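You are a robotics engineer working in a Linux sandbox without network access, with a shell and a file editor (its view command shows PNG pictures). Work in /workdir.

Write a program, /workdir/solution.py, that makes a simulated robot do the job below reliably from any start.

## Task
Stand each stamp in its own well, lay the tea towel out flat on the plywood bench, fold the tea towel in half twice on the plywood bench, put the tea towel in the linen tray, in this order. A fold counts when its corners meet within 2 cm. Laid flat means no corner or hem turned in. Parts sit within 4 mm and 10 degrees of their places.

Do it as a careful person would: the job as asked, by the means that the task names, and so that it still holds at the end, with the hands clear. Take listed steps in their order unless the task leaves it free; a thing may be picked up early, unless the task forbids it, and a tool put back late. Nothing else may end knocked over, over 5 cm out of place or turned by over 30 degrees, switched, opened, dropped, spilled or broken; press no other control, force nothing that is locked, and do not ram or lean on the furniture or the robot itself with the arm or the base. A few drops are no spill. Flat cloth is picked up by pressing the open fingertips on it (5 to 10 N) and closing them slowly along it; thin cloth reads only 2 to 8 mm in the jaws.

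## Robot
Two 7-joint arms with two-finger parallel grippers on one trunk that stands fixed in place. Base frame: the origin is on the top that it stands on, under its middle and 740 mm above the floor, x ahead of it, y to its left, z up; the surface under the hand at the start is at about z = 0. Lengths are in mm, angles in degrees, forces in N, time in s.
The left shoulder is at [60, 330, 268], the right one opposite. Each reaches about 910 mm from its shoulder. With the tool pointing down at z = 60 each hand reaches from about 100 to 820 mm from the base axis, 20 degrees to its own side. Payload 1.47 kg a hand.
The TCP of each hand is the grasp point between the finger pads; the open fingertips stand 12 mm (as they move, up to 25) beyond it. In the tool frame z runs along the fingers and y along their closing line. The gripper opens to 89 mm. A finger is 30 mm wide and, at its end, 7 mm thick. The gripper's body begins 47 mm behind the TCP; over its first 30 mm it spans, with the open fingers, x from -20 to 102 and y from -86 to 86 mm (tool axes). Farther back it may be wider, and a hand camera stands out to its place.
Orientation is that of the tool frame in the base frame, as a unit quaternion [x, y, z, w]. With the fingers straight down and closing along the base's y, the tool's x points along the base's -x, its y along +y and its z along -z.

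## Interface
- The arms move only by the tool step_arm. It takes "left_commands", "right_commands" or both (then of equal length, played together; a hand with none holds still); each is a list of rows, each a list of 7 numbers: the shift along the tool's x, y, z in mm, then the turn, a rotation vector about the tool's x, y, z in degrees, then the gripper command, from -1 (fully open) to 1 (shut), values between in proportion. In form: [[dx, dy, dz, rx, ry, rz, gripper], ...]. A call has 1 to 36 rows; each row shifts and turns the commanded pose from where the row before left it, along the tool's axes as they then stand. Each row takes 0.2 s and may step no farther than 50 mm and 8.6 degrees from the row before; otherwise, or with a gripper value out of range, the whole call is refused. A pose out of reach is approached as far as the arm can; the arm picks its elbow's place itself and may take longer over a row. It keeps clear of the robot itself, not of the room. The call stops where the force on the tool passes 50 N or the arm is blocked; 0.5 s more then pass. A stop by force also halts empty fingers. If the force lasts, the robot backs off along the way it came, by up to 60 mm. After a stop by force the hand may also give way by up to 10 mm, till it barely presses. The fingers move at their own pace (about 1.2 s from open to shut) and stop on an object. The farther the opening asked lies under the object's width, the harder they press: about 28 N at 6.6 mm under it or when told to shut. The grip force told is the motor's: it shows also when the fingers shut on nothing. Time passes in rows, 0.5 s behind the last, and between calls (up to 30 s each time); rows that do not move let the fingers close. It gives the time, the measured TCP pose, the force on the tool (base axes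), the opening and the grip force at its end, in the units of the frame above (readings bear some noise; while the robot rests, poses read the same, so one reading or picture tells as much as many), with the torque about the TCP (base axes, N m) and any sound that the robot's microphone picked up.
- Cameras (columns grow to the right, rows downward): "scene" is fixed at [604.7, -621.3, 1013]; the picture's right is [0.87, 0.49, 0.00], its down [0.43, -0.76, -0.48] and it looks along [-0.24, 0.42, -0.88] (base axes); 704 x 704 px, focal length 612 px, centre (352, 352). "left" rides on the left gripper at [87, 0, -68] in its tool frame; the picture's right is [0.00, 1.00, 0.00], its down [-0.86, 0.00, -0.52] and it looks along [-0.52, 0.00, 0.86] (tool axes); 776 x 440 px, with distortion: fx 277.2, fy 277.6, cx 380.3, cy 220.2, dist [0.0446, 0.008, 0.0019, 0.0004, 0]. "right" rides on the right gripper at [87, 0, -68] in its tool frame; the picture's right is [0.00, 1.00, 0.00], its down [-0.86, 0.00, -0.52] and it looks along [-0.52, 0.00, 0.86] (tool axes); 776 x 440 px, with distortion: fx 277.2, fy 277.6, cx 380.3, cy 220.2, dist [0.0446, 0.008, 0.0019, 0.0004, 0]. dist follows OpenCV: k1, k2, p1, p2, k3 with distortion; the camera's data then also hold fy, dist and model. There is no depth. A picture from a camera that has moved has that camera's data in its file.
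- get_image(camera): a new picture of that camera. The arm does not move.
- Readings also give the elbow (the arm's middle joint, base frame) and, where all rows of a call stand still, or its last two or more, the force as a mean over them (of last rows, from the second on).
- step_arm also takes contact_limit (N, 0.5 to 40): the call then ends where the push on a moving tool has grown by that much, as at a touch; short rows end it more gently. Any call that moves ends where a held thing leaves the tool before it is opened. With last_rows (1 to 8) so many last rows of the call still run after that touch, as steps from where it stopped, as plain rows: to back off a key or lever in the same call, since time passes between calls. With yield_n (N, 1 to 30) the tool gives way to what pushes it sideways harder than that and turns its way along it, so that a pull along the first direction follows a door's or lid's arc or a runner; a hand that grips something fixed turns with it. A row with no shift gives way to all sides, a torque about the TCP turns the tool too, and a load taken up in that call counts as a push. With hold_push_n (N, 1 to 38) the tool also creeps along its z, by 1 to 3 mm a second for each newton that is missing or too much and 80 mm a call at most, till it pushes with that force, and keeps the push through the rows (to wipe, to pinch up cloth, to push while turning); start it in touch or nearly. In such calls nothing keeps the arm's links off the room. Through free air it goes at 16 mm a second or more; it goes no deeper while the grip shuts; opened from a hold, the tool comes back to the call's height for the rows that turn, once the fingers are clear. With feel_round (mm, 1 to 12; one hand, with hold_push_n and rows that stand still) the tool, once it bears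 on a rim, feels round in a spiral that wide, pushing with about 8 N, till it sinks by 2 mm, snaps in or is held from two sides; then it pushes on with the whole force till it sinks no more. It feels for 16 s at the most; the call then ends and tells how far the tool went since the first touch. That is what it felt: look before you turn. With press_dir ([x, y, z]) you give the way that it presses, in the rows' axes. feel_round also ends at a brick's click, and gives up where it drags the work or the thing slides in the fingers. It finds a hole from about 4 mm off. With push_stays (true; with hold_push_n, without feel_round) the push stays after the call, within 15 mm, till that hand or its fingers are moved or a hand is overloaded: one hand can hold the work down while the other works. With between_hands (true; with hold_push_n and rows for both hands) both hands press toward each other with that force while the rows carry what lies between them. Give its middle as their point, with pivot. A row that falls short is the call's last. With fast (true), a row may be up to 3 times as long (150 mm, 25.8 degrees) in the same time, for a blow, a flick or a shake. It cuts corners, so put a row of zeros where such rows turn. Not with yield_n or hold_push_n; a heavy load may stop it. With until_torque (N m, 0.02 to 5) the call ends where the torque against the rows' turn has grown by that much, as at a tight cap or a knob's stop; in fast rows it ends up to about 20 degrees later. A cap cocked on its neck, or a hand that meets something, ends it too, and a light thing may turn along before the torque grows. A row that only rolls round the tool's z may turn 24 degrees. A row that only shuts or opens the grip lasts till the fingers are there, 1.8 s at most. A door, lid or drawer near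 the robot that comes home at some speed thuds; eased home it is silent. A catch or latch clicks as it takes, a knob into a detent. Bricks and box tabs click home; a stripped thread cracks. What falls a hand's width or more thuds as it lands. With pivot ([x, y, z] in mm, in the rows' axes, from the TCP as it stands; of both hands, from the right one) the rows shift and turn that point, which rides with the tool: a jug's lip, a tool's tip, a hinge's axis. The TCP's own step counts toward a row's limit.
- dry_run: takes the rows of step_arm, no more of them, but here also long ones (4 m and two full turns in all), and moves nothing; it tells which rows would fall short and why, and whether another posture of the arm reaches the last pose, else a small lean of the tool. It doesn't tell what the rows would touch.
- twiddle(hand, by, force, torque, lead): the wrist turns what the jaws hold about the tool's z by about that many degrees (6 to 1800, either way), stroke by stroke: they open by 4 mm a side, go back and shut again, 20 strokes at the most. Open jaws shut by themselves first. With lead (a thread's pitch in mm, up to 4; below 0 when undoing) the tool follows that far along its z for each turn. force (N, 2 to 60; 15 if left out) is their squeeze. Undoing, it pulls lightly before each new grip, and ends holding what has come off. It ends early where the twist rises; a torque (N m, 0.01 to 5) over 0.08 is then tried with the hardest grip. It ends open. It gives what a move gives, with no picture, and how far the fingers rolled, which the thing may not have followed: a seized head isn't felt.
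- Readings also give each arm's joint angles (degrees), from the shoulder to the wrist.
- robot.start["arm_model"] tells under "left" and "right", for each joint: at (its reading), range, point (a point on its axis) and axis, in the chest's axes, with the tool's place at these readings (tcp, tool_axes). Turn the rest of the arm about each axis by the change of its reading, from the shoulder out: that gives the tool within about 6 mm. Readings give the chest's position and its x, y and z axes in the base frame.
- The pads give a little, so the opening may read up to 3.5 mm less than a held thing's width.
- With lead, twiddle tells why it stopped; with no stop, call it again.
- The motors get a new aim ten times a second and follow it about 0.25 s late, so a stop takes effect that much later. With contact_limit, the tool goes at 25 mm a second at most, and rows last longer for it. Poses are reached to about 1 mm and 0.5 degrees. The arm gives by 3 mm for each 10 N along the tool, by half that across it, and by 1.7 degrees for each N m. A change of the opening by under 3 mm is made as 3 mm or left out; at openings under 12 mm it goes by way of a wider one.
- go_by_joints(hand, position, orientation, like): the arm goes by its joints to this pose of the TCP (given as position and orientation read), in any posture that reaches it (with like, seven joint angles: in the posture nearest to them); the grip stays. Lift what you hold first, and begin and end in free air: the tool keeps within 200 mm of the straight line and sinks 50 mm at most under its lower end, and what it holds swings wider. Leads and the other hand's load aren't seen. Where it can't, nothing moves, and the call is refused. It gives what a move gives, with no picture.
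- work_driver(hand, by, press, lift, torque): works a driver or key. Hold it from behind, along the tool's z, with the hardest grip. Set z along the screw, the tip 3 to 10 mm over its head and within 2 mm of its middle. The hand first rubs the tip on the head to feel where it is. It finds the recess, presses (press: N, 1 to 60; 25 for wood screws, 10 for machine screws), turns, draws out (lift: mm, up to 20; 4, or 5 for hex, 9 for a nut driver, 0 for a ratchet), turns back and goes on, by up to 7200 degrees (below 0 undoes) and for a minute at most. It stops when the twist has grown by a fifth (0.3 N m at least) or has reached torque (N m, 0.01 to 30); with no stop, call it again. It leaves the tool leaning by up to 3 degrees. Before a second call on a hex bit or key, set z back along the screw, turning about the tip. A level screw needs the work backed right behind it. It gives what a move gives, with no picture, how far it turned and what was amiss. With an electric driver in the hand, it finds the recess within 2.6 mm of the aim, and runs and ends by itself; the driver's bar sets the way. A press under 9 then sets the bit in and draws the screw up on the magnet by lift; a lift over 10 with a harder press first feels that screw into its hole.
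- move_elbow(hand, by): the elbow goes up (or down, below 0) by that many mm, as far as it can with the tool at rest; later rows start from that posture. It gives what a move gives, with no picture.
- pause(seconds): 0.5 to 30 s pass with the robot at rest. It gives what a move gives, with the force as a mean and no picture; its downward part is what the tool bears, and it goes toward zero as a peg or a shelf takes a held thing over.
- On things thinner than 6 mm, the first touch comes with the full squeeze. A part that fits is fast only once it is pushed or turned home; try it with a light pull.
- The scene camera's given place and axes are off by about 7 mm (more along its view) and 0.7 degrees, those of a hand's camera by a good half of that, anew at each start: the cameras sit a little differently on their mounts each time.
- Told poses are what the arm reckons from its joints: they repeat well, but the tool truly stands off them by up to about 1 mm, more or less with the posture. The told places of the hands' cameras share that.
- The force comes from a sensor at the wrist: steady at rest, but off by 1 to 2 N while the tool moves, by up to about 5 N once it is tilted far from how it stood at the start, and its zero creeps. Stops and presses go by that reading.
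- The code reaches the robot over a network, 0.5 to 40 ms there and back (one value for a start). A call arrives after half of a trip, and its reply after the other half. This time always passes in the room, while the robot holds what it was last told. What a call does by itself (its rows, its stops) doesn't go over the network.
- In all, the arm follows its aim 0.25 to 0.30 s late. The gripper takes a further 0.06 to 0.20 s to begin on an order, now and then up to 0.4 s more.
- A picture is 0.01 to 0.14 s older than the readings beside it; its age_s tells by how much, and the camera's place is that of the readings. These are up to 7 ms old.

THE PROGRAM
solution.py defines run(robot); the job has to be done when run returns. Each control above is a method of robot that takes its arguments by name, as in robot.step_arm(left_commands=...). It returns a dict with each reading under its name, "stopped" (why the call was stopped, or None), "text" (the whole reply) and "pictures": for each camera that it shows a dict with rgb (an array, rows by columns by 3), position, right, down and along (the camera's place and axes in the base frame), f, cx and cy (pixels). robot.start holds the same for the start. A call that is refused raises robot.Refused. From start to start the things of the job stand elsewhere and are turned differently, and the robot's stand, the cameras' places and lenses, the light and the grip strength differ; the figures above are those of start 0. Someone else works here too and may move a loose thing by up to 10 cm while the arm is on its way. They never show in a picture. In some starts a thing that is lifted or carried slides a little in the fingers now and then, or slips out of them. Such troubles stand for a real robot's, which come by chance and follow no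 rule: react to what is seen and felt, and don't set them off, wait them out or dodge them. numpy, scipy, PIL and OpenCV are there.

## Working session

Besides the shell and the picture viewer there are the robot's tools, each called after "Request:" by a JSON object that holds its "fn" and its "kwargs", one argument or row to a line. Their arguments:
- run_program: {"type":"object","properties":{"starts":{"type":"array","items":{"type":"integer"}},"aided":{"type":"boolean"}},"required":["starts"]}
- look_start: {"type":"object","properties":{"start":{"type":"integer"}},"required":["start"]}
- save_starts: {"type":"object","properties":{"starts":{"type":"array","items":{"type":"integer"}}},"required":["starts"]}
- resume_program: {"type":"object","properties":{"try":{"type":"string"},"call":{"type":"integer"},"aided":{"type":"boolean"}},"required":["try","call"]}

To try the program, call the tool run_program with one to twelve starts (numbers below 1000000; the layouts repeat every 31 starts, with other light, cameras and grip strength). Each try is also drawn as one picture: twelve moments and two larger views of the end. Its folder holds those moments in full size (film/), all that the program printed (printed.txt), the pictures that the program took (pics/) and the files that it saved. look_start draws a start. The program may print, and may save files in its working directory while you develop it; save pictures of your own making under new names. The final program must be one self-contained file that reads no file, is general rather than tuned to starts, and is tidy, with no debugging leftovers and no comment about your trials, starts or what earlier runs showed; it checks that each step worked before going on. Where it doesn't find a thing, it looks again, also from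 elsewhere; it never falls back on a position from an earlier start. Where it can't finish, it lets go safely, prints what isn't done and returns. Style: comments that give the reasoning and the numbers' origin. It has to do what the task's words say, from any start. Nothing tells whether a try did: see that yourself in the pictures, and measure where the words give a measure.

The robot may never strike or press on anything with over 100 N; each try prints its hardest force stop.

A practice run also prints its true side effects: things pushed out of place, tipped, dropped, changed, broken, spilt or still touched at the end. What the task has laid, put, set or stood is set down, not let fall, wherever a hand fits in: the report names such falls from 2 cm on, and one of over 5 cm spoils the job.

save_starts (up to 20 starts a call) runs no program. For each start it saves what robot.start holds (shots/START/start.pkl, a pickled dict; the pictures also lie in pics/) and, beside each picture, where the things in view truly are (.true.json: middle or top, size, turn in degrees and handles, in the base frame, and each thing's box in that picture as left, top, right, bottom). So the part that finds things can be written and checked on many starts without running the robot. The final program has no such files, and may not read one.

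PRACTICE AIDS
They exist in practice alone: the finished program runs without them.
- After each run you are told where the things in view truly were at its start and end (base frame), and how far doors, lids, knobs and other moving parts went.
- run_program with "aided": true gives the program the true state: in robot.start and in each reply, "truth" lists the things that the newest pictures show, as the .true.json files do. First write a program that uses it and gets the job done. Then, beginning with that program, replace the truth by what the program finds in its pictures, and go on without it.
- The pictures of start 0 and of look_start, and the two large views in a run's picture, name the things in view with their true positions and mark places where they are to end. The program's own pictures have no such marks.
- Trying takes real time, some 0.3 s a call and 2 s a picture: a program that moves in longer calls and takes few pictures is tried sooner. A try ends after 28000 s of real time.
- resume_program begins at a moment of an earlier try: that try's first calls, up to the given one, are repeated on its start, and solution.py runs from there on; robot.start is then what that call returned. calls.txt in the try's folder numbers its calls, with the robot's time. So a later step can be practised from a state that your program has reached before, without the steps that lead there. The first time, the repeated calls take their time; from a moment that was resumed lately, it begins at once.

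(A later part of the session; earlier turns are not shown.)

View /workdir/v/a.jpg

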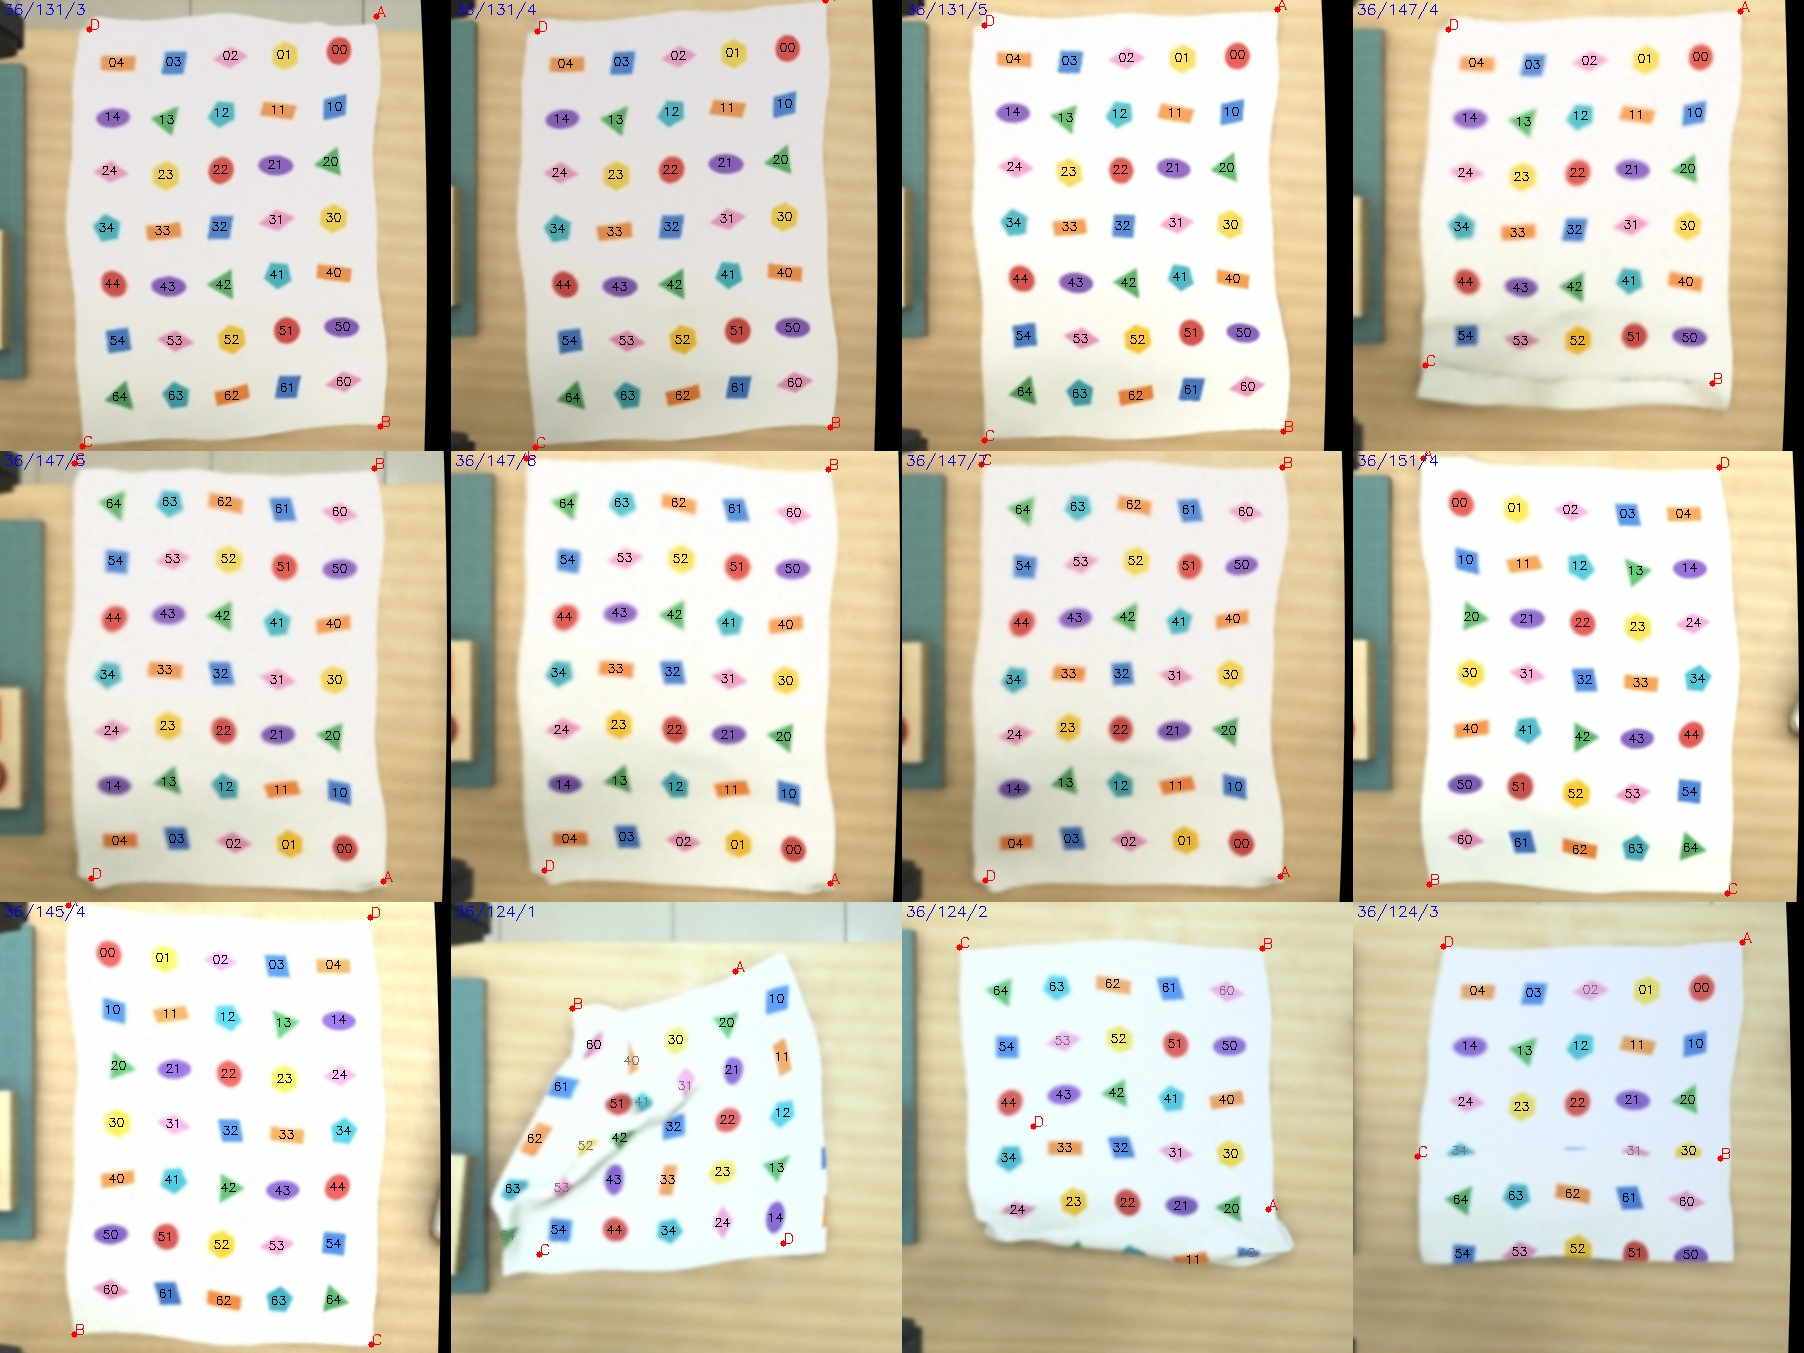

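```bash
cd /workdir && wc -l src/* && cat src/80_job.py src/90_main.py src/05_debug.py
```

```text
     4 src/00_head.py
    52 src/05_debug.py
   107 src/10_geom.py
   166 src/20_view.py
   140 src/30_holder.py
   240 src/40_stamp.py
   213 src/50_arms.py
   389 src/60_stamps.py
   370 src/70_towel.py
   251 src/75_cloth.py
   485 src/80_job.py
    31 src/90_main.py
  2448 total


# ---------------------------------------------------------------- spreading and folding the towel

BOARD_ROOM, TRAY_ROOM = 195.0, 205.0  # what the turning towel and the leaning hands need beside the lane's middle
LEANING_REACH = 845.0                 # from the shoulder to the fingertips of a hand that leans in by 40 degrees
NEAREST_CROSSING = 222.0              # the least x of the left fingertips in front of the right shoulder
# How far corners stick out to be taken, by layers. Past 30 mm the lower of several curls down, out of the jaws' way.
OVERHANG = {1: 30.0, 2: 23.0, 4: 25.0}
BITE = {1: 20.0, 2: 23.0, 4: 28.0}    # how far the fingers reach in from the side; layers may differ by 10 mm
TWIST = 1.13                          # cloth twists round the fingertips, so they turn that much more than it is to
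SQUARE = 6.0                          # the slant, in mm over the towel's length, that a fold takes up unnoticed
# The hands' way down in a fold: how far short of the lying corners, then height, lean and roll. They roll with
# the cloth. In the first fold that ends lying; in the second the wrists end their travel with it upright.
FOLD_WAYS = {1: [(226, 204, 55, 80), (159, 165, 55, 80), (99, 105, 52, 88)],
             2: [(165, 145, 55, 90), (102, 110, 52, 96), (52, 60, 47, 102), (28, 32, 45, 104)]}
LAST_OF_FOLD = [(54, 60, 45, 35), (18, 24, 45, 8), (10, 15, 45, 0)]  # the lifted hem springs on by 10 mm as it lies down


class Undone(Trouble):
    """The towel doesn't lie folded as it should, and has to be spread anew."""


class Hopeless(Trouble):
    """All that could be tried has been tried."""


def first_miss(view, guess, lying, held, onward):
    """By how much the hands are too far on and too far left in the first fold, as seen half-way down."""
    shapes = whole_shapes(view, 2)
    fit = Fit(guess, lying[1][lying[1][:, 0] < -2.5 * PITCH], shapes)  # the lying part may have swung round
    over = overshoot(held, fit.points(lying[0]) if fit.count > 2 else guess.point(lying[0]), shapes)
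    if over is None:
        return np.zeros(2)
    left, right = over @ onward
    say("   over", I([left, right]), fit.count)  #DBG
    # The loop still holds 18 mm. A fold that runs askew swings the hem to one side: cloth that is
    # too long on the left asks for hands further left.
    return np.array([(left + right) / 2 + 19, (right - left + 6) / 3])


def second_miss(views, corners, held, axes):
    """The same in the second fold, where the hands are down and only the left corners are real ones."""
    over = overshoot(held, corners, whole_shapes(views[1], 6))
    slid = hem_slide(views, corners, axes[0])
    say("   over", over is not None and I(over @ axes.T), "slid", slid)  #DBG
    return np.zeros(2) if over is None else axes @ over[0] - [slid + X["aim2"], 0]


class TowelJob:
    """Both hands spread the towel, fold it twice and lay it in the tray. Each step takes the end that faces
    the bench's front edge, in a lane between the stamp board and the tray."""

    def __init__(self, cloth, boxes):
        self.arms, self.cloth, self.boxes = cloth.arms, cloth, boxes
        corners = np.vstack([middle + turned(rectangle(*size), yaw) for middle, yaw, size in boxes])
        self.board_side, self.board_end = corners[:, 1].min(), corners[:, 0].max()
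        self.tray, self.tray_shift, self.front, self.lane = None, np.zeros(2), None, -50.0
        self.pattern, self.tugs, self.squared = None, 0, False

    def at(self, back, span):
        """Two places astride the lane, that far back from the front edge."""
        return pair_at([(self.front or self.board_end) - back, self.lane], 90, span)

    # ---- looking

    def look_down(self, hand, point, yaw, height=480.0):
        """A picture from above a point; at 480 mm it takes in the whole towel."""
        self.cloth.park([one for one in SIDE if one != hand or self.arms.tip(hand)[2] < 250 or self.arms.wound(hand)])
        aim = pose([0, 0, height - 90], yaw, WIDE, 16)
        aim[:2] = point - 20 * heading(yaw) - (tool_axes(aim) @ CAMERA)[:2]
        self.arms.go({hand: [aim]})
        return self.arms.look(hand)

    def look(self, ahead=390.0, layers=1):
        """The towel, sought in the lane and then to either side of it."""
        seen, y = None, self.lane
        for step in (-150, 300, -150, 0):
            view = self.look_down(LEFT, np.array([ahead, np.clip(y, -230, 130)]), -270, 480 if layers == 1 else 430)
            tw("S" if layers == 1 else "F%d" % (layers // 2), mount=self.arms.mount[LEFT], top=0)  #DBG
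            try:
                seen = Sighting(view, self.boxes, layers)
            except Trouble:
                y += step
                continue
            self.front = self.front or seen.front_edge(self.board_end + 10)
            if seen.trace(self.front, self.boxes + [self.tray]).whole or abs(seen.box[0][1] - y) < 15:
                break
            y = seen.box[0][1]
        if seen is None:
            raise Undone("the tea towel wasn't found")
        return seen

    # ---- the tray

    def find_tray(self):
        place = np.array([400.0, -400.0]) if self.tray is None else self.tray[0]
        for shift in ([0, 0], [0, -120], [60, 100]):
            box, score = spot_tray(self.look_down(RIGHT, place + shift, -90), place + shift, 160)
            t = TRUTH.get("linen tray"); note("EXP tray", box[:2], round(score, 2), t and box[0] - (t.get("top") or t["centre"])[:2]); remember(tag="tray")  #DBG
            if score > 0.55:
                self.tray = box
                return
        raise Trouble("the linen tray wasn't found")

    def shift_tray(self, by):
        """Take the tray by its right wall, and slide it by that much."""
        middle, yaw, size = self.tray
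        wall = middle + turned([0, 3 - size[1] / 2], yaw)
        hold = nearest(yaw, easy_yaw(RIGHT, wall), 180)
        grip, end = (tip_pose(RIGHT, at_height(place, TRAY_FLOOR + 7), hold, 32, level=True) for place in (wall, wall + by))
        self.cloth.hover({RIGHT: grip})
        if self.arms.move({RIGHT: [grip]}, 5.0, contact_limit=4):
            raise Trouble("the fingers missed the tray's wall")
        self.arms.grip({RIGHT: 0.0})
        note("EXP wall", self.arms.width(RIGHT), by)  #DBG
        if self.arms.width(RIGHT) > 1:
            start = self.arms.tip(RIGHT)[:2]
            self.arms.move({RIGHT: [changed(end, opening=0.0)]}, 5.0, contact_limit=12)
            self.tray_shift += self.arms.tip(RIGHT)[:2] - start
        self.arms.grip({RIGHT: 32.0})
        self.arms.move({RIGHT: [changed(self.arms.pose(RIGHT), up=32)]}, 10.0)
        self.find_tray()

    def clear_lane(self):
        """Choose the lane. Where it is too narrow, the tray stands aside till it is needed."""
        self.find_tray()
        for _ in range(3):
            middle, yaw, size = self.tray
            least = (middle + turned(rectangle(*size), yaw))[:, 1].max() + TRAY_ROOM
            self.lane = min(max(least, -50), self.board_side - BOARD_ROOM)
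            if least < self.lane + 8:
                return
            self.shift_tray([0, self.lane - least - 3])
        raise Trouble("there is no room to spread the tea towel")

    def place_tray(self, shift, slack):
        """Bring the tray to that far from its own place."""
        for _ in range(3):
            if np.linalg.norm(shift - self.tray_shift) > slack:
                self.shift_tray(shift - self.tray_shift)

    # ---- taking an end

    def take_end(self, seen, corners, layers):
        """Slide an end out over the front edge, and take it by its corners. Returns the motion of the towel."""
        width, outward = np.linalg.norm(corners[0] - corners[1]), turned(unit(corners[0] - corners[1]), -90)
        motion = sheet_through(corners, self.at(-OVERHANG[layers], width), 1)
        if layers == 1:  # a single layer can only be pulled, by both corners
            points = dict(zip(SIDE, pair_at(corners.mean(0) - 50 * outward, bearing(outward) + 90, width - 90)))
            turn, yaw, opening = motion.yaw, -180 - motion.yaw, 50.0
        else:
            points = {RIGHT: corners.mean(0) - 0.33 * seen.box[2][0] * outward}
            turn, yaw, opening = TWIST * motion.yaw, -90 - motion.yaw, 80.0
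        middle = np.mean(list(points.values()), 0)
        marks = seen.shapes[(seen.shapes[:, 3] > 0.6) & ((corners[0] - seen.shapes[:, :2]) @ outward < 310)]
        self.cloth.slide(points, yaw, opening, layers, [[*motion.point(middle) - middle, turn, 0]], marks)
        self.cloth.reach_out(motion.point(corners))
        marks = marks[motion.point(marks[:, :2])[:, 0] < self.front - 20]
        fit = Fit(motion, marks, whole_shapes(self.arms.look(LEFT), layers))
        tw("out", mount=self.arms.mount[LEFT], marks=marks, motion=(motion.middle, motion.yaw))  #DBG
        if fit.count < 3:
            raise Trouble("the tea towel didn't slide to the edge")
        ends = fit.points(corners)
        note("EXP out", fit.count, len(marks), I(ends - motion.point(corners)), "true", I(near_true(self, ends) - ends))  #DBG
        if np.abs(ends - motion.point(corners))[:, 0].max() > (12 if layers == 1 else 7):
            raise Trouble("the tea towel didn't slide to the edge")
        self.cloth.take_corners(self.front, ends[:, 1], BITE[layers])
        return fit.sheet

    def hang(self):
        """Lift the held hem till the towel hangs free in front of the bench. Returns the stations that draw it
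        back on over the edge, which strips out a lower hem that would curl under, and the hands' span."""
        span, top = self.cloth.span() - 4, TOWEL[0] + 6
        self.cloth.carry([(self.cloth.tips(), 20, 55)] + [(self.at(back, span), z * top, *rest) for back, z, *rest in (
            (0, 0.2, 55, 40, -5), (30, 0.5, 60, 80, -10), (20, 0.77, 60, 80, -20), (0, 1, 60, 80, -30),
            (-28, 1, 60, 80, -35))], 30.0)
        snap(self.arms, "hang", "scene"); c = own4(); d = lambda i, j: np.linalg.norm(c[i] - c[j]); say("EXP hang slant %.1f" % ((d(0, 2) - d(1, 3)) * 0.87))  #DBG
        return [(self.at(back, span), z * top, *rest) for back, z, *rest in (
            (-28, 1, 60, 80, -35), (-28, 0.8, 60, 80, -30), (70, 0.72, 60, 80, -10), (180, 0.574, 55, 80, 5))], span

    # ---- spreading

    def turn_by_corners(self):
        """Lay the towel on its other face. It is let go on the slope, still taut, so the hem falls outward."""
        stations, span = self.hang()
        back = min(372, self.front - 185)
        self.cloth.carry(stations + [(self.at(back - 100, span), 165, 50, 100, 22), (self.at(back, span), 80, 48, 130, 32)], 20.0)
        snap(self.arms, "low", "scene")  #DBG
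        self.arms.step({hand: [changed(self.arms.pose(hand), opening=30)] * 4 for hand in SIDE})
        self.cloth.by_corners = False
        self.arms.go({hand: [changed(self.arms.pose(hand), back=45), changed(self.arms.pose(hand), back=45, up=70) + [25, 0, 0, 0, 0, 0, 0],
                             changed(corner_pose(hand, place, 200, 30, 40), opening=50)]
                      for hand, place in zip(SIDE, self.at(200, span + 60))}, 20.0)

    def turn_by_ridges(self, length, inward):
        """Lift two ridges till `length` mm of towel hang free, and draw it back on over the front edge.
        A hand that holds it further inward stays lower, and then further ahead, so that it comes to lie square."""
        tips, bar, span = self.cloth.tips(), self.cloth.bar, self.cloth.span()
        start, turn, top = tips.mean(0), nearest(90 - bar, 0), length + 10
        way, lower = self.at(40, 0)[0] - start, (tips - start) @ inward
        self.cloth.lead([(pair_at(start + way * gone, bar + turn * turning, span), z - lower * gone) for gone, turning, z in (
            (0, 0, 40), (0.1, 0.3, top * 0.35), (0.3, 0.65, top * 0.7), (0.6, 0.9, top * 0.92), (1, 1, top))], 30.0)
        self.cloth.lead([(self.at(40, 268), top - lower)], 5.0, contact_limit=3)  # draws out the pleats between the hands
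        span, end = self.cloth.span() - 6, min(length + 22, self.front - 170)
        self.cloth.lead([(self.at(back, span) + np.outer(lower, [lying, 0]), z - lower * (1 - lying)) for back, z, lying in (
            (-30, top, 0), (-30, top - 5, 0), (-30, top - 75, 0), (80, top - 130, 0.3), (end - 130, 70, 0.7),
            (end - 40, 16, 1), (end, 6, 1))])
        self.cloth.drop_ridges()

    def open_column(self, seen):
        """Two places to pinch, at the ends of a column near a short hem that lies open to view, and the length
        and direction of the towel beyond them; or None. The second column is the better one: it leaves cloth on
        both sides of the fingers."""
        shown, options = seen.shares.reshape(7, 5) > 0.5, []
        for column, beside in ((0, 1), (6, 5), (1, 2), (5, 4)):
            ends, nexts = (seen.places[[5 * one, 5 * one + 4]] for one in (column, beside))
            if (shown[[column, beside]][:, [0, 4]].all() and np.linalg.norm(ends[0] - ends[1]) > 175
                    and ends[:, 1].max() < self.board_side - 15 and ends[:, 0].max() < self.front - 20):
                score = shown[[column, beside]].sum() + ends[:, 0].mean() / 100 + 4 * (column in (1, 5))
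                options.append((score, ends, nexts, abs(SPOTS[5 * column, 0])))
        if not options:
            return None
        _, ends, nexts, from_middle = max(options, key=lambda option: option[0])
        along, inward = unit(ends[0] - ends[1]), square_to(ends[0] - ends[1], (nexts - ends).sum(0))
        # What is missing of the margin is tucked under, less 17 mm for the bend. If that part ended on the
        # ridge's crest, its corner would be creased for good; so it has to end in the flank, or well beyond.
        tucked = TOWEL[0] / 2 - from_middle - 17 - 2 * np.array([seen.reach(end, -inward) for end in ends])
        shifts = np.where(tucked < 13, np.maximum(tucked + 26, 8), np.clip(tucked - 40, 0, 8))
        c = own4()[:, :2]; say("EXP tucked", I(tucked), I(shifts), "true", I([(c[np.linalg.norm(c - e - 30 * inward, axis=1).argmin()] - e) @ inward for e in ends]))  #DBG
        return ends + np.outer(shifts, inward) + np.outer([8, -8], along), TOWEL[0] / 2 + from_middle - shifts.mean() + 4, inward

    def tug(self, seen):
        """Open the pleats that cover one end of the best column, by drawing the corner opposite it further away."""
        places, shown = seen.places.reshape(7, 5, 2), seen.shares.reshape(7, 5) > 0.5
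        smooth = shown[:, 1:] & shown[:, :-1] & (np.abs(np.linalg.norm(np.diff(places, axis=1), axis=-1) - PITCH) < 8)
        column = np.argmax(smooth.sum(1) + [0, 0.9, 0, -1, 0, 0.9, 0] - 9 * (shown.sum(1) < 2))
< truncated lines 252-346 >
...above, layers))
            tw("apex", mount=self.arms.mount[LEFT])  #DBG
            if fit.count < 3:
                raise Undone("the tea towel shifted while it was folded")
            guess, corners = fit.sheet, fit.points(lying[0])
            across = unit(corners[0] - corners[1])
            axes = np.array([turned(across, -90 if layers == 1 else 90), across])
            ends = pair_at(corners.mean(0) + shift @ axes, bearing(across), span)
            say("EXP apex", fit.count, I(corners - [self.front, self.lane]), "true", I(near_true(self, corners, 1) - corners) if layers == 1 else I(own4()[own4()[:, 2] < 40, :2] - corners[0]))  #DBG
            way = [(ends - short * axes[0], *rest) for short, *rest in FOLD_WAYS[layers]]
            self.cloth.carry(way, 14.0)
            view = self.arms.look(LEFT)
            tw("check", mount=self.arms.mount[LEFT], lying=lying, held=held, corners=corners, axes=axes)  #DBG
            if layers == 1:
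                miss = first_miss(view, guess, lying, held, axes[0])
            else:
                miss = second_miss([above, view], corners, held, axes)
            say("EXP lay", I(shift), "miss", I(miss), self.arms.now["time"])  #DBG
            if np.abs(miss).max() < 5 or not again:
                return ends - shift[0] * axes[0], axes[0]
            self.cloth.carry(way[::-1], 14.0)
            shift = np.clip(shift - 0.8 * np.clip(miss, -15, 15), -24, 24)

    def fold_once(self):
        """The towel is hung up by its far hem and drawn back on till half of it lies; then that hem goes ahead."""
        seen, far, near = self.spread()
        pattern = self.pattern = Pattern(seen, far, near)
        self.take_end(*self.square_up(seen, far, near), 1)
        stations, span = self.hang()
        turn = (self.at(340, span), 170, 50, 80, 25)
        self.cloth.carry(stations + [turn], 20.0)
        self.cloth.carry([turn, (self.at(275, span), 196, 55, 80, 8), (self.at(236, span), *FOLD_WAYS[1][0][1:])], 15.0)
        ends, onward = self.form_fold(1, sheet_through(pattern.near, self.at(20, span), -1),
                                      (pattern.near, pattern.part((-3, -2), (-2, 2))), (pattern.far, pattern.part((1, 1), (-2, 2))))
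        self.cloth.carry([(self.cloth.tips(), *FOLD_WAYS[1][-1][1:])]
                         + [(ends - short * onward, *rest) for short, *rest in LAST_OF_FOLD], 12.0)
        snap(self.arms, "laid", "scene"); note("EXP laid", gaps())  #DBG
        self.cloth.drop_corners(22)
        snap(self.arms, "folded", "scene"); report(self, "F1", onward, turned(onward, 90))  #DBG

    def upper_marks(self, layers):
        """The marks that lie on top after one fold, or after two."""
        return self.pattern.part((1, 3), (-2, 2)) if layers == 2 else self.pattern.part((-3, -1), (-2, -1))

    def set_square(self, layers):
        """Turn the folded towel, clear of the front edge, till the end to be taken faces that edge.
        Returns a sighting of it there, and the fit of its upper layer."""
        middle, yaw, back = (TOWEL * [0.25, 0], 90, 205) if layers == 2 else (TOWEL / -4, 180, 150)
        place, marks = self.at(back, 0)[0], self.upper_marks(layers)
        for _ in range(4):
            seen = self.look(place[0], layers)
            fit = search(marks, seen.shapes, (1,))
            if fit is None or fit.count < 0.6 * len(marks):
                raise Undone("the tea towel doesn't lie folded")
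            point, turn = fit.sheet.point(middle), nearest(yaw - fit.sheet.yaw, 0)
            if abs(turn) < 15 and not seen.overhangs and np.abs(point - place).max() < 30:
                return seen, fit
            # The two fingertips stand along the longer side, or the cloth wrinkles round them.
            self.cloth.slide({RIGHT: point}, nearest(-90 - turn, easy_yaw(RIGHT, place) - turn / 2, 180), 80.0, layers,
                             [[*place - point, 0, 0]] + [[0, 0, TWIST * turn / 2, 0]] * 2, seen.shapes)
        raise Trouble("the tea towel couldn't be turned")

    def fold_again(self):
        """After a quarter turn the first fold lies to the right, and the far end goes back onto the near one."""
        seen, fit = self.set_square(2)
        pattern = self.pattern
        pattern.measure_fold(seen, fit)
        say("EXP F1seen", I(seen.box[2]), "fold", I(pattern.fold), "true-est", I(pair_error(fit.points([pattern.folded_end(side, 1)[0] for side in (0, 1)]))), I(own4()[X["order"][1]] - own4()[X["order"][0]]), I(own4()[X["order"][2]] - own4()[X["order"][3]]))  #DBG
        motion = self.take_end(seen, fit.points(pattern.folded_end(1, 1)), 2)
        guess = Sheet(motion.point(fit.sheet.middle), fit.sheet.yaw + motion.yaw, 1)
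        span = self.cloth.span() - 3
        self.cloth.carry([(self.cloth.tips(), 20, 55), (self.at(-10, span), 60, 55, 30), (self.at(25, span), 105, 55, 65),
                          (self.at(88, span), *FOLD_WAYS[2][0][1:])], 15.0)
        ends, onward = self.form_fold(2, guess, (pattern.folded_end(0, 1), pattern.part((1, 3), (1, 2))),
                       (pattern.folded_end(1, -1), pattern.part((-3, -1), (-1, -1))))
        self.cloth.drop_corners(70, upright=True)
        snap(self.arms, "folded", "scene"); report(self, "F2", onward, turned(onward, -90))  #DBG

    # ---- into the tray

    def put_in_tray(self):
        """The packet hangs from its open end, so its layers can't slip apart. Its lower end is set
        into the near end of the tray, and the rest is laid along it."""
        seen, fit = self.set_square(4)
        corner = self.pattern.folded_end(1, -1)[0]
        corners = fit.points([corner, corner * [1, 0]])
        say("EXP F2seen", I(seen.box[2]), gaps(), "true-est", I(own4()[:, :2] - corners[0]), fit.count)  #DBG
        length = TOWEL[0] / 2 - 9
        top, end = length + TRAY_RIM + 18, length - 115
        self.find_tray()
        # The left hand has to reach the tray's far end, and to keep clear of the right arm at its near end.
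        near, far = (self.tray[0] - self.tray_shift + turned([ahead, 56], self.tray[1]) for ahead in (-118, end))
        ahead = max(NEAREST_CROSSING - near[0], 0)
        x, y = far + [ahead, 0] - SHOULDER[LEFT]
        self.place_tray([ahead, max(-y - np.sqrt(LEANING_REACH ** 2 - x ** 2), 0)], 8)
        self.take_end(seen, corners, 4)
        tips, span = self.cloth.tips(), self.cloth.span() - 2

        def over(ahead, z, lean, roll, tilt=None):
            middle, yaw, _ = self.tray
            tilt = 25 * ramp(middle[0] + ahead, 330, 200) if tilt is None else tilt  # room for the elbows
            return pair_at(middle + turned([ahead, 8], yaw), yaw + 90, span), z, lean, roll, tilt, yaw

        above = over(-118, top, 50, 60)
        self.cloth.carry([(tips, 20, 55), (tips - [25, 0], 70, 55, 24), (tips - [85, 0], 150, 55, 48),
                          (tips - [130, 0], top, 55, 60), above], 22.0)
        box, score = spot_tray(self.arms.look(LEFT), self.tray[0], 130)  # it may have been moved meanwhile
        tw("overtray", mount=self.arms.mount[LEFT], tray=self.tray); note("EXP overtray", box[0] - self.tray[0], round(score, 2))  #DBG
        if score > 0.6 and np.linalg.norm(box[0] - self.tray[0]) > 12:
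            self.tray = box
            self.cloth.carry([above, over(-118, top, 50, 60)], 15.0)
        stretch = -20 * ramp(np.linalg.norm(over(end, 0, 0, 0)[0][0] - SHOULDER[LEFT]), 740, LEANING_REACH)
        self.cloth.carry([over(-112, length + 12, 50, 60), over(-85, length - 12, 50, 60), over(end - 130, length * 0.66, 50, 60),
                          over(end - 60, 70, 45, 30, stretch * 0.7), over(end - 12, 32, 40, 0, stretch)], 14.0)
        self.cloth.carry([over(end, 15, 40, 0, stretch)], 5.0, contact_limit=4)
        snap(self.arms, "laid", "scene"); note("EXP laid", gaps())  #DBG
        self.cloth.drop_corners(26)

    def check_tray(self):
        """The packet's print has to lie smooth, and so that the packet is within the tray's walls."""
        view = self.look_down(RIGHT, self.tray[0], -90, 400)
        tw("T", top=0, tray=self.tray); report(self, "T", heading(self.tray[1]), heading(self.tray[1] + 90))  #DBG
        self.tray = spot_tray(view, self.tray[0], 130)[0]
        fit = search(self.upper_marks(4), whole_shapes(view, 4 + TRAY_FLOOR / LAYER), (1,))
        say("EXP in tray", fit and fit.count, fit and box_distance(fit.sheet.point(rectangle(*TOWEL / 2) - TOWEL / 4), self.tray))  #DBG
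        if fit is None or box_distance(fit.sheet.point(rectangle(*TOWEL / 2) - TOWEL / 4), self.tray).max() > 0:
            raise Hopeless("the tea towel doesn't lie well in the tray")

    def run(self):
        """Returns what isn't done, or None. The tray goes back to its place either way."""
        steps, done, fault = [self.fold_once, self.fold_again, self.put_in_tray, self.check_tray], 0, None
        for _ in range(7):
            try:
                while done < len(steps):
                    steps[done]()
                    done += 1
                fault = None
                break
            except Trouble as trouble:
                say("TROUBLE", done, str(trouble)[:120], self.arms.now["time"]); snap(self.arms, "trouble", "scene")  #DBG
                fault = str(trouble)
                done *= not isinstance(trouble, Undone)
                self.cloth.give_up_hold(self.at(290, 0)[0])
                if isinstance(trouble, Hopeless):
                    break
        for _ in range(3):
            try:
                if np.linalg.norm(self.tray_shift) > 25:
                    self.find_tray()
                    self.place_tray([0, 0], 25)
                return fault
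            except Trouble:
                self.cloth.give_up_hold(None)
        return fault or "the tray isn't back in its place"


# ---------------------------------------------------------------- the whole job

def job(robot):
    arms, left_over = Arms(robot), []
    X.update(VAR.get(ident(robot), {}))  #DBG
    cloth, stamps = Cloth(arms), StampJob(arms)
    try:
        arms.go({hand: [PARKED[hand]] for hand in PARKED})
        if X.get("nostamps"): stamps.find_holder(); stamps.run = list  #DBG
        left_over += ["the %s stamp isn't in its well" % name for name in stamps.run()]
        fault = TowelJob(cloth, [stamps.board, stamps.holder.box]).run()
        left_over += [fault] if fault else []
    except Trouble as trouble:
        left_over.append("%s, and the steps after that" % trouble)
        cloth.give_up_hold(None)
    try:
        cloth.park(SIDE)
    except Trouble as trouble:
        left_over.append("the hands aren't parked: %s" % trouble)
    print("Not done: " + "; ".join(left_over) if left_over else "Done.")
    note("END", left_over, arms.now["time"])  #DBG


def run(robot):
    robot = Spy(robot)  #DBG
    try: return job(robot)  #DBG
    except TimeoutError: return say("TIMEOUT")  #DBG
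    finally: robot.save()  #DBG
    job(robot)
import pickle, time  #DBG
np.set_printoptions(precision=1, suppress=True, linewidth=200)  #DBG
LOG, NOTES, TRUTH = [], [], {}  #DBG
def note(*a): NOTES.append(" ".join(map(str, a)))  #DBG
def say(*a): note(*a); print(*a)  #DBG
def remember(**k): LOG[-1].update(k)  #DBG
def picture(arms, c): arms.robot.get_image(camera=c)  #DBG
def trace(arms, hands): note("     t", arms.now["time"], "#%d" % arms.robot.calls, *["%s%s w%s F%s E%s" % (h[0], np.round(arms.pose(h)[:6], 1).tolist(), arms.width(h), arms.force(h).tolist(), np.int32(arms.now[h + "_elbow"]).tolist()) for h in hands], arms.now["stopped"] or "")  #DBG
def compare(s):  #DBG
    t = TRUTH.get(NAMES[s.k] + " stamp")  #DBG
    if t: note("  truth", NAMES[s.k], s.point([-5.25 * (s.k == 2), 0, 26]) - t["centre"], t["tilt"], round(s.tilt), round(nearest(bearing(s.axes[:, 0]) - t["yaw"] - [0, 0, 30, 30, 90, 90, 90, -18][s.k], 0, SYMMETRY[s.k]), 1))  #DBG
class Spy:  #DBG
    def __init__(self, r): self.r, self.start, self.Refused, self.calls, self.last = r, r.start, r.Refused, 0, r.start  #DBG
    def __getattr__(self, name):  #DBG
        def call(**k):  #DBG
            self.calls += 1  #DBG
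            if self.last["time"] > X["until"]: raise TimeoutError  #DBG
            out = getattr(self.r, name)(**k)  #DBG
            if name == "get_image":  #DBG
                T = {t["name"]: t for t in out.get("truth") or []}  #DBG
                TRUTH.update(T)  #DBG
                pic = dict(out["pictures"][k["camera"]])  #DBG
                pic["rgb"] = cv2.imencode(".png", np.ascontiguousarray(pic["rgb"]), [cv2.IMWRITE_PNG_COMPRESSION, 1])[1]  #DBG
                LOG.append(dict(cam=k["camera"], pic=pic, truth=T, call=self.calls, now={a: b for a, b in self.last.items() if a not in ("pictures", "truth", "arm_model")}))  #DBG
                note("     pic", len(LOG) - 1, k["camera"])  #DBG
            elif name != "dry_run": self.last = out  #DBG
            return out  #DBG
        return call  #DBG
    def save(self):  #DBG
        pickle.dump(LOG, open("log.pkl", "wb")); open("notes.txt", "w").write("\n".join(NOTES) + "\n")  #DBG
X = dict(shift1=(0, 0), shift2=(0, 0), aim2=0, until=930)  #DBG
def tw(tag, **k):  #DBG
    t = TRUTH.get("tea towel"); remember(tag=tag, **k); note("  TRUTH", tag, t and (t["lies_open"], t["top_z"], np.int32(t["own_corners"]).tolist()))  #DBG
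def snap(arms, tag, cam): picture(arms, cam); tw(tag)  #DBG
def gaps():  #DBG
    t = TRUTH.get("tea towel")  #DBG
    if t: c = np.array(t["own_corners"]); return [int(np.linalg.norm(c[i] - c[j])) for i, j in ((0, 1), (2, 3), (0, 3), (1, 2), (0, 2), (1, 3))]  #DBG
def I(a): return str(np.int32(np.round(a)).tolist()).replace(" ", "")  #DBG
def own4(): return np.array(TRUTH["tea towel"]["own_corners"] if "tea towel" in TRUTH else np.zeros((4, 3)), float)  #DBG
def arcs(job):  #DBG
    c = own4(); d = c[:, 0] - job.front; c[:, 0] = np.where((d > -3) & (c[:, 2] < 0), np.hypot(d, c[:, 2] - 1), d); return c  #DBG
def near_true(job, points, low=0):  #DBG
    c = arcs(job) + [job.front, 0, 0]; c[:, 0] += 999 * low * (c[:, 2] > 40); return np.array([c[np.linalg.norm(c[:, :2] - p, axis=1).argmin(), :2] for p in points])  #DBG
def order(job, far, near): c = own4(); X["order"] = [np.linalg.norm(c[:, :2] - p, axis=1).argmin() for p in (near[0], far[0], far[1], near[1])]  #DBG
def jaws(arms):  #DBG
    for h in (LEFT, RIGHT): j = (own4() - arms.tip(h)) @ tool_axes(arms.pose(h)); note("EXP jaws", h[0], arms.width(h), I(j[np.linalg.norm(j, axis=1) < 70]))  #DBG
def report(job, tag, u, v):  #DBG
    c = (arcs(job) if tag == "F1" else own4())[X["order"]]; c = np.column_stack([c[:, :2] @ np.array([u, v]).T, c[:, 2]])  #DBG
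    if tag == "F1": say("EXP F1 left", I(c[1] - c[0]), "right", I(c[2] - c[3]))  #DBG
    else: say("EXP", tag, "D", I(c[0] - c[1]), "A", I(c[2] - c[1]), "B", I(c[3] - c[1]), "MAX", gaps() and max(gaps()))  #DBG
def pair_error(points):  #DBG
    c = own4()[:, :2]; return [c[np.argsort(np.linalg.norm(c - p, axis=1))[:2]].mean(0) - p for p in points]  #DBG
```

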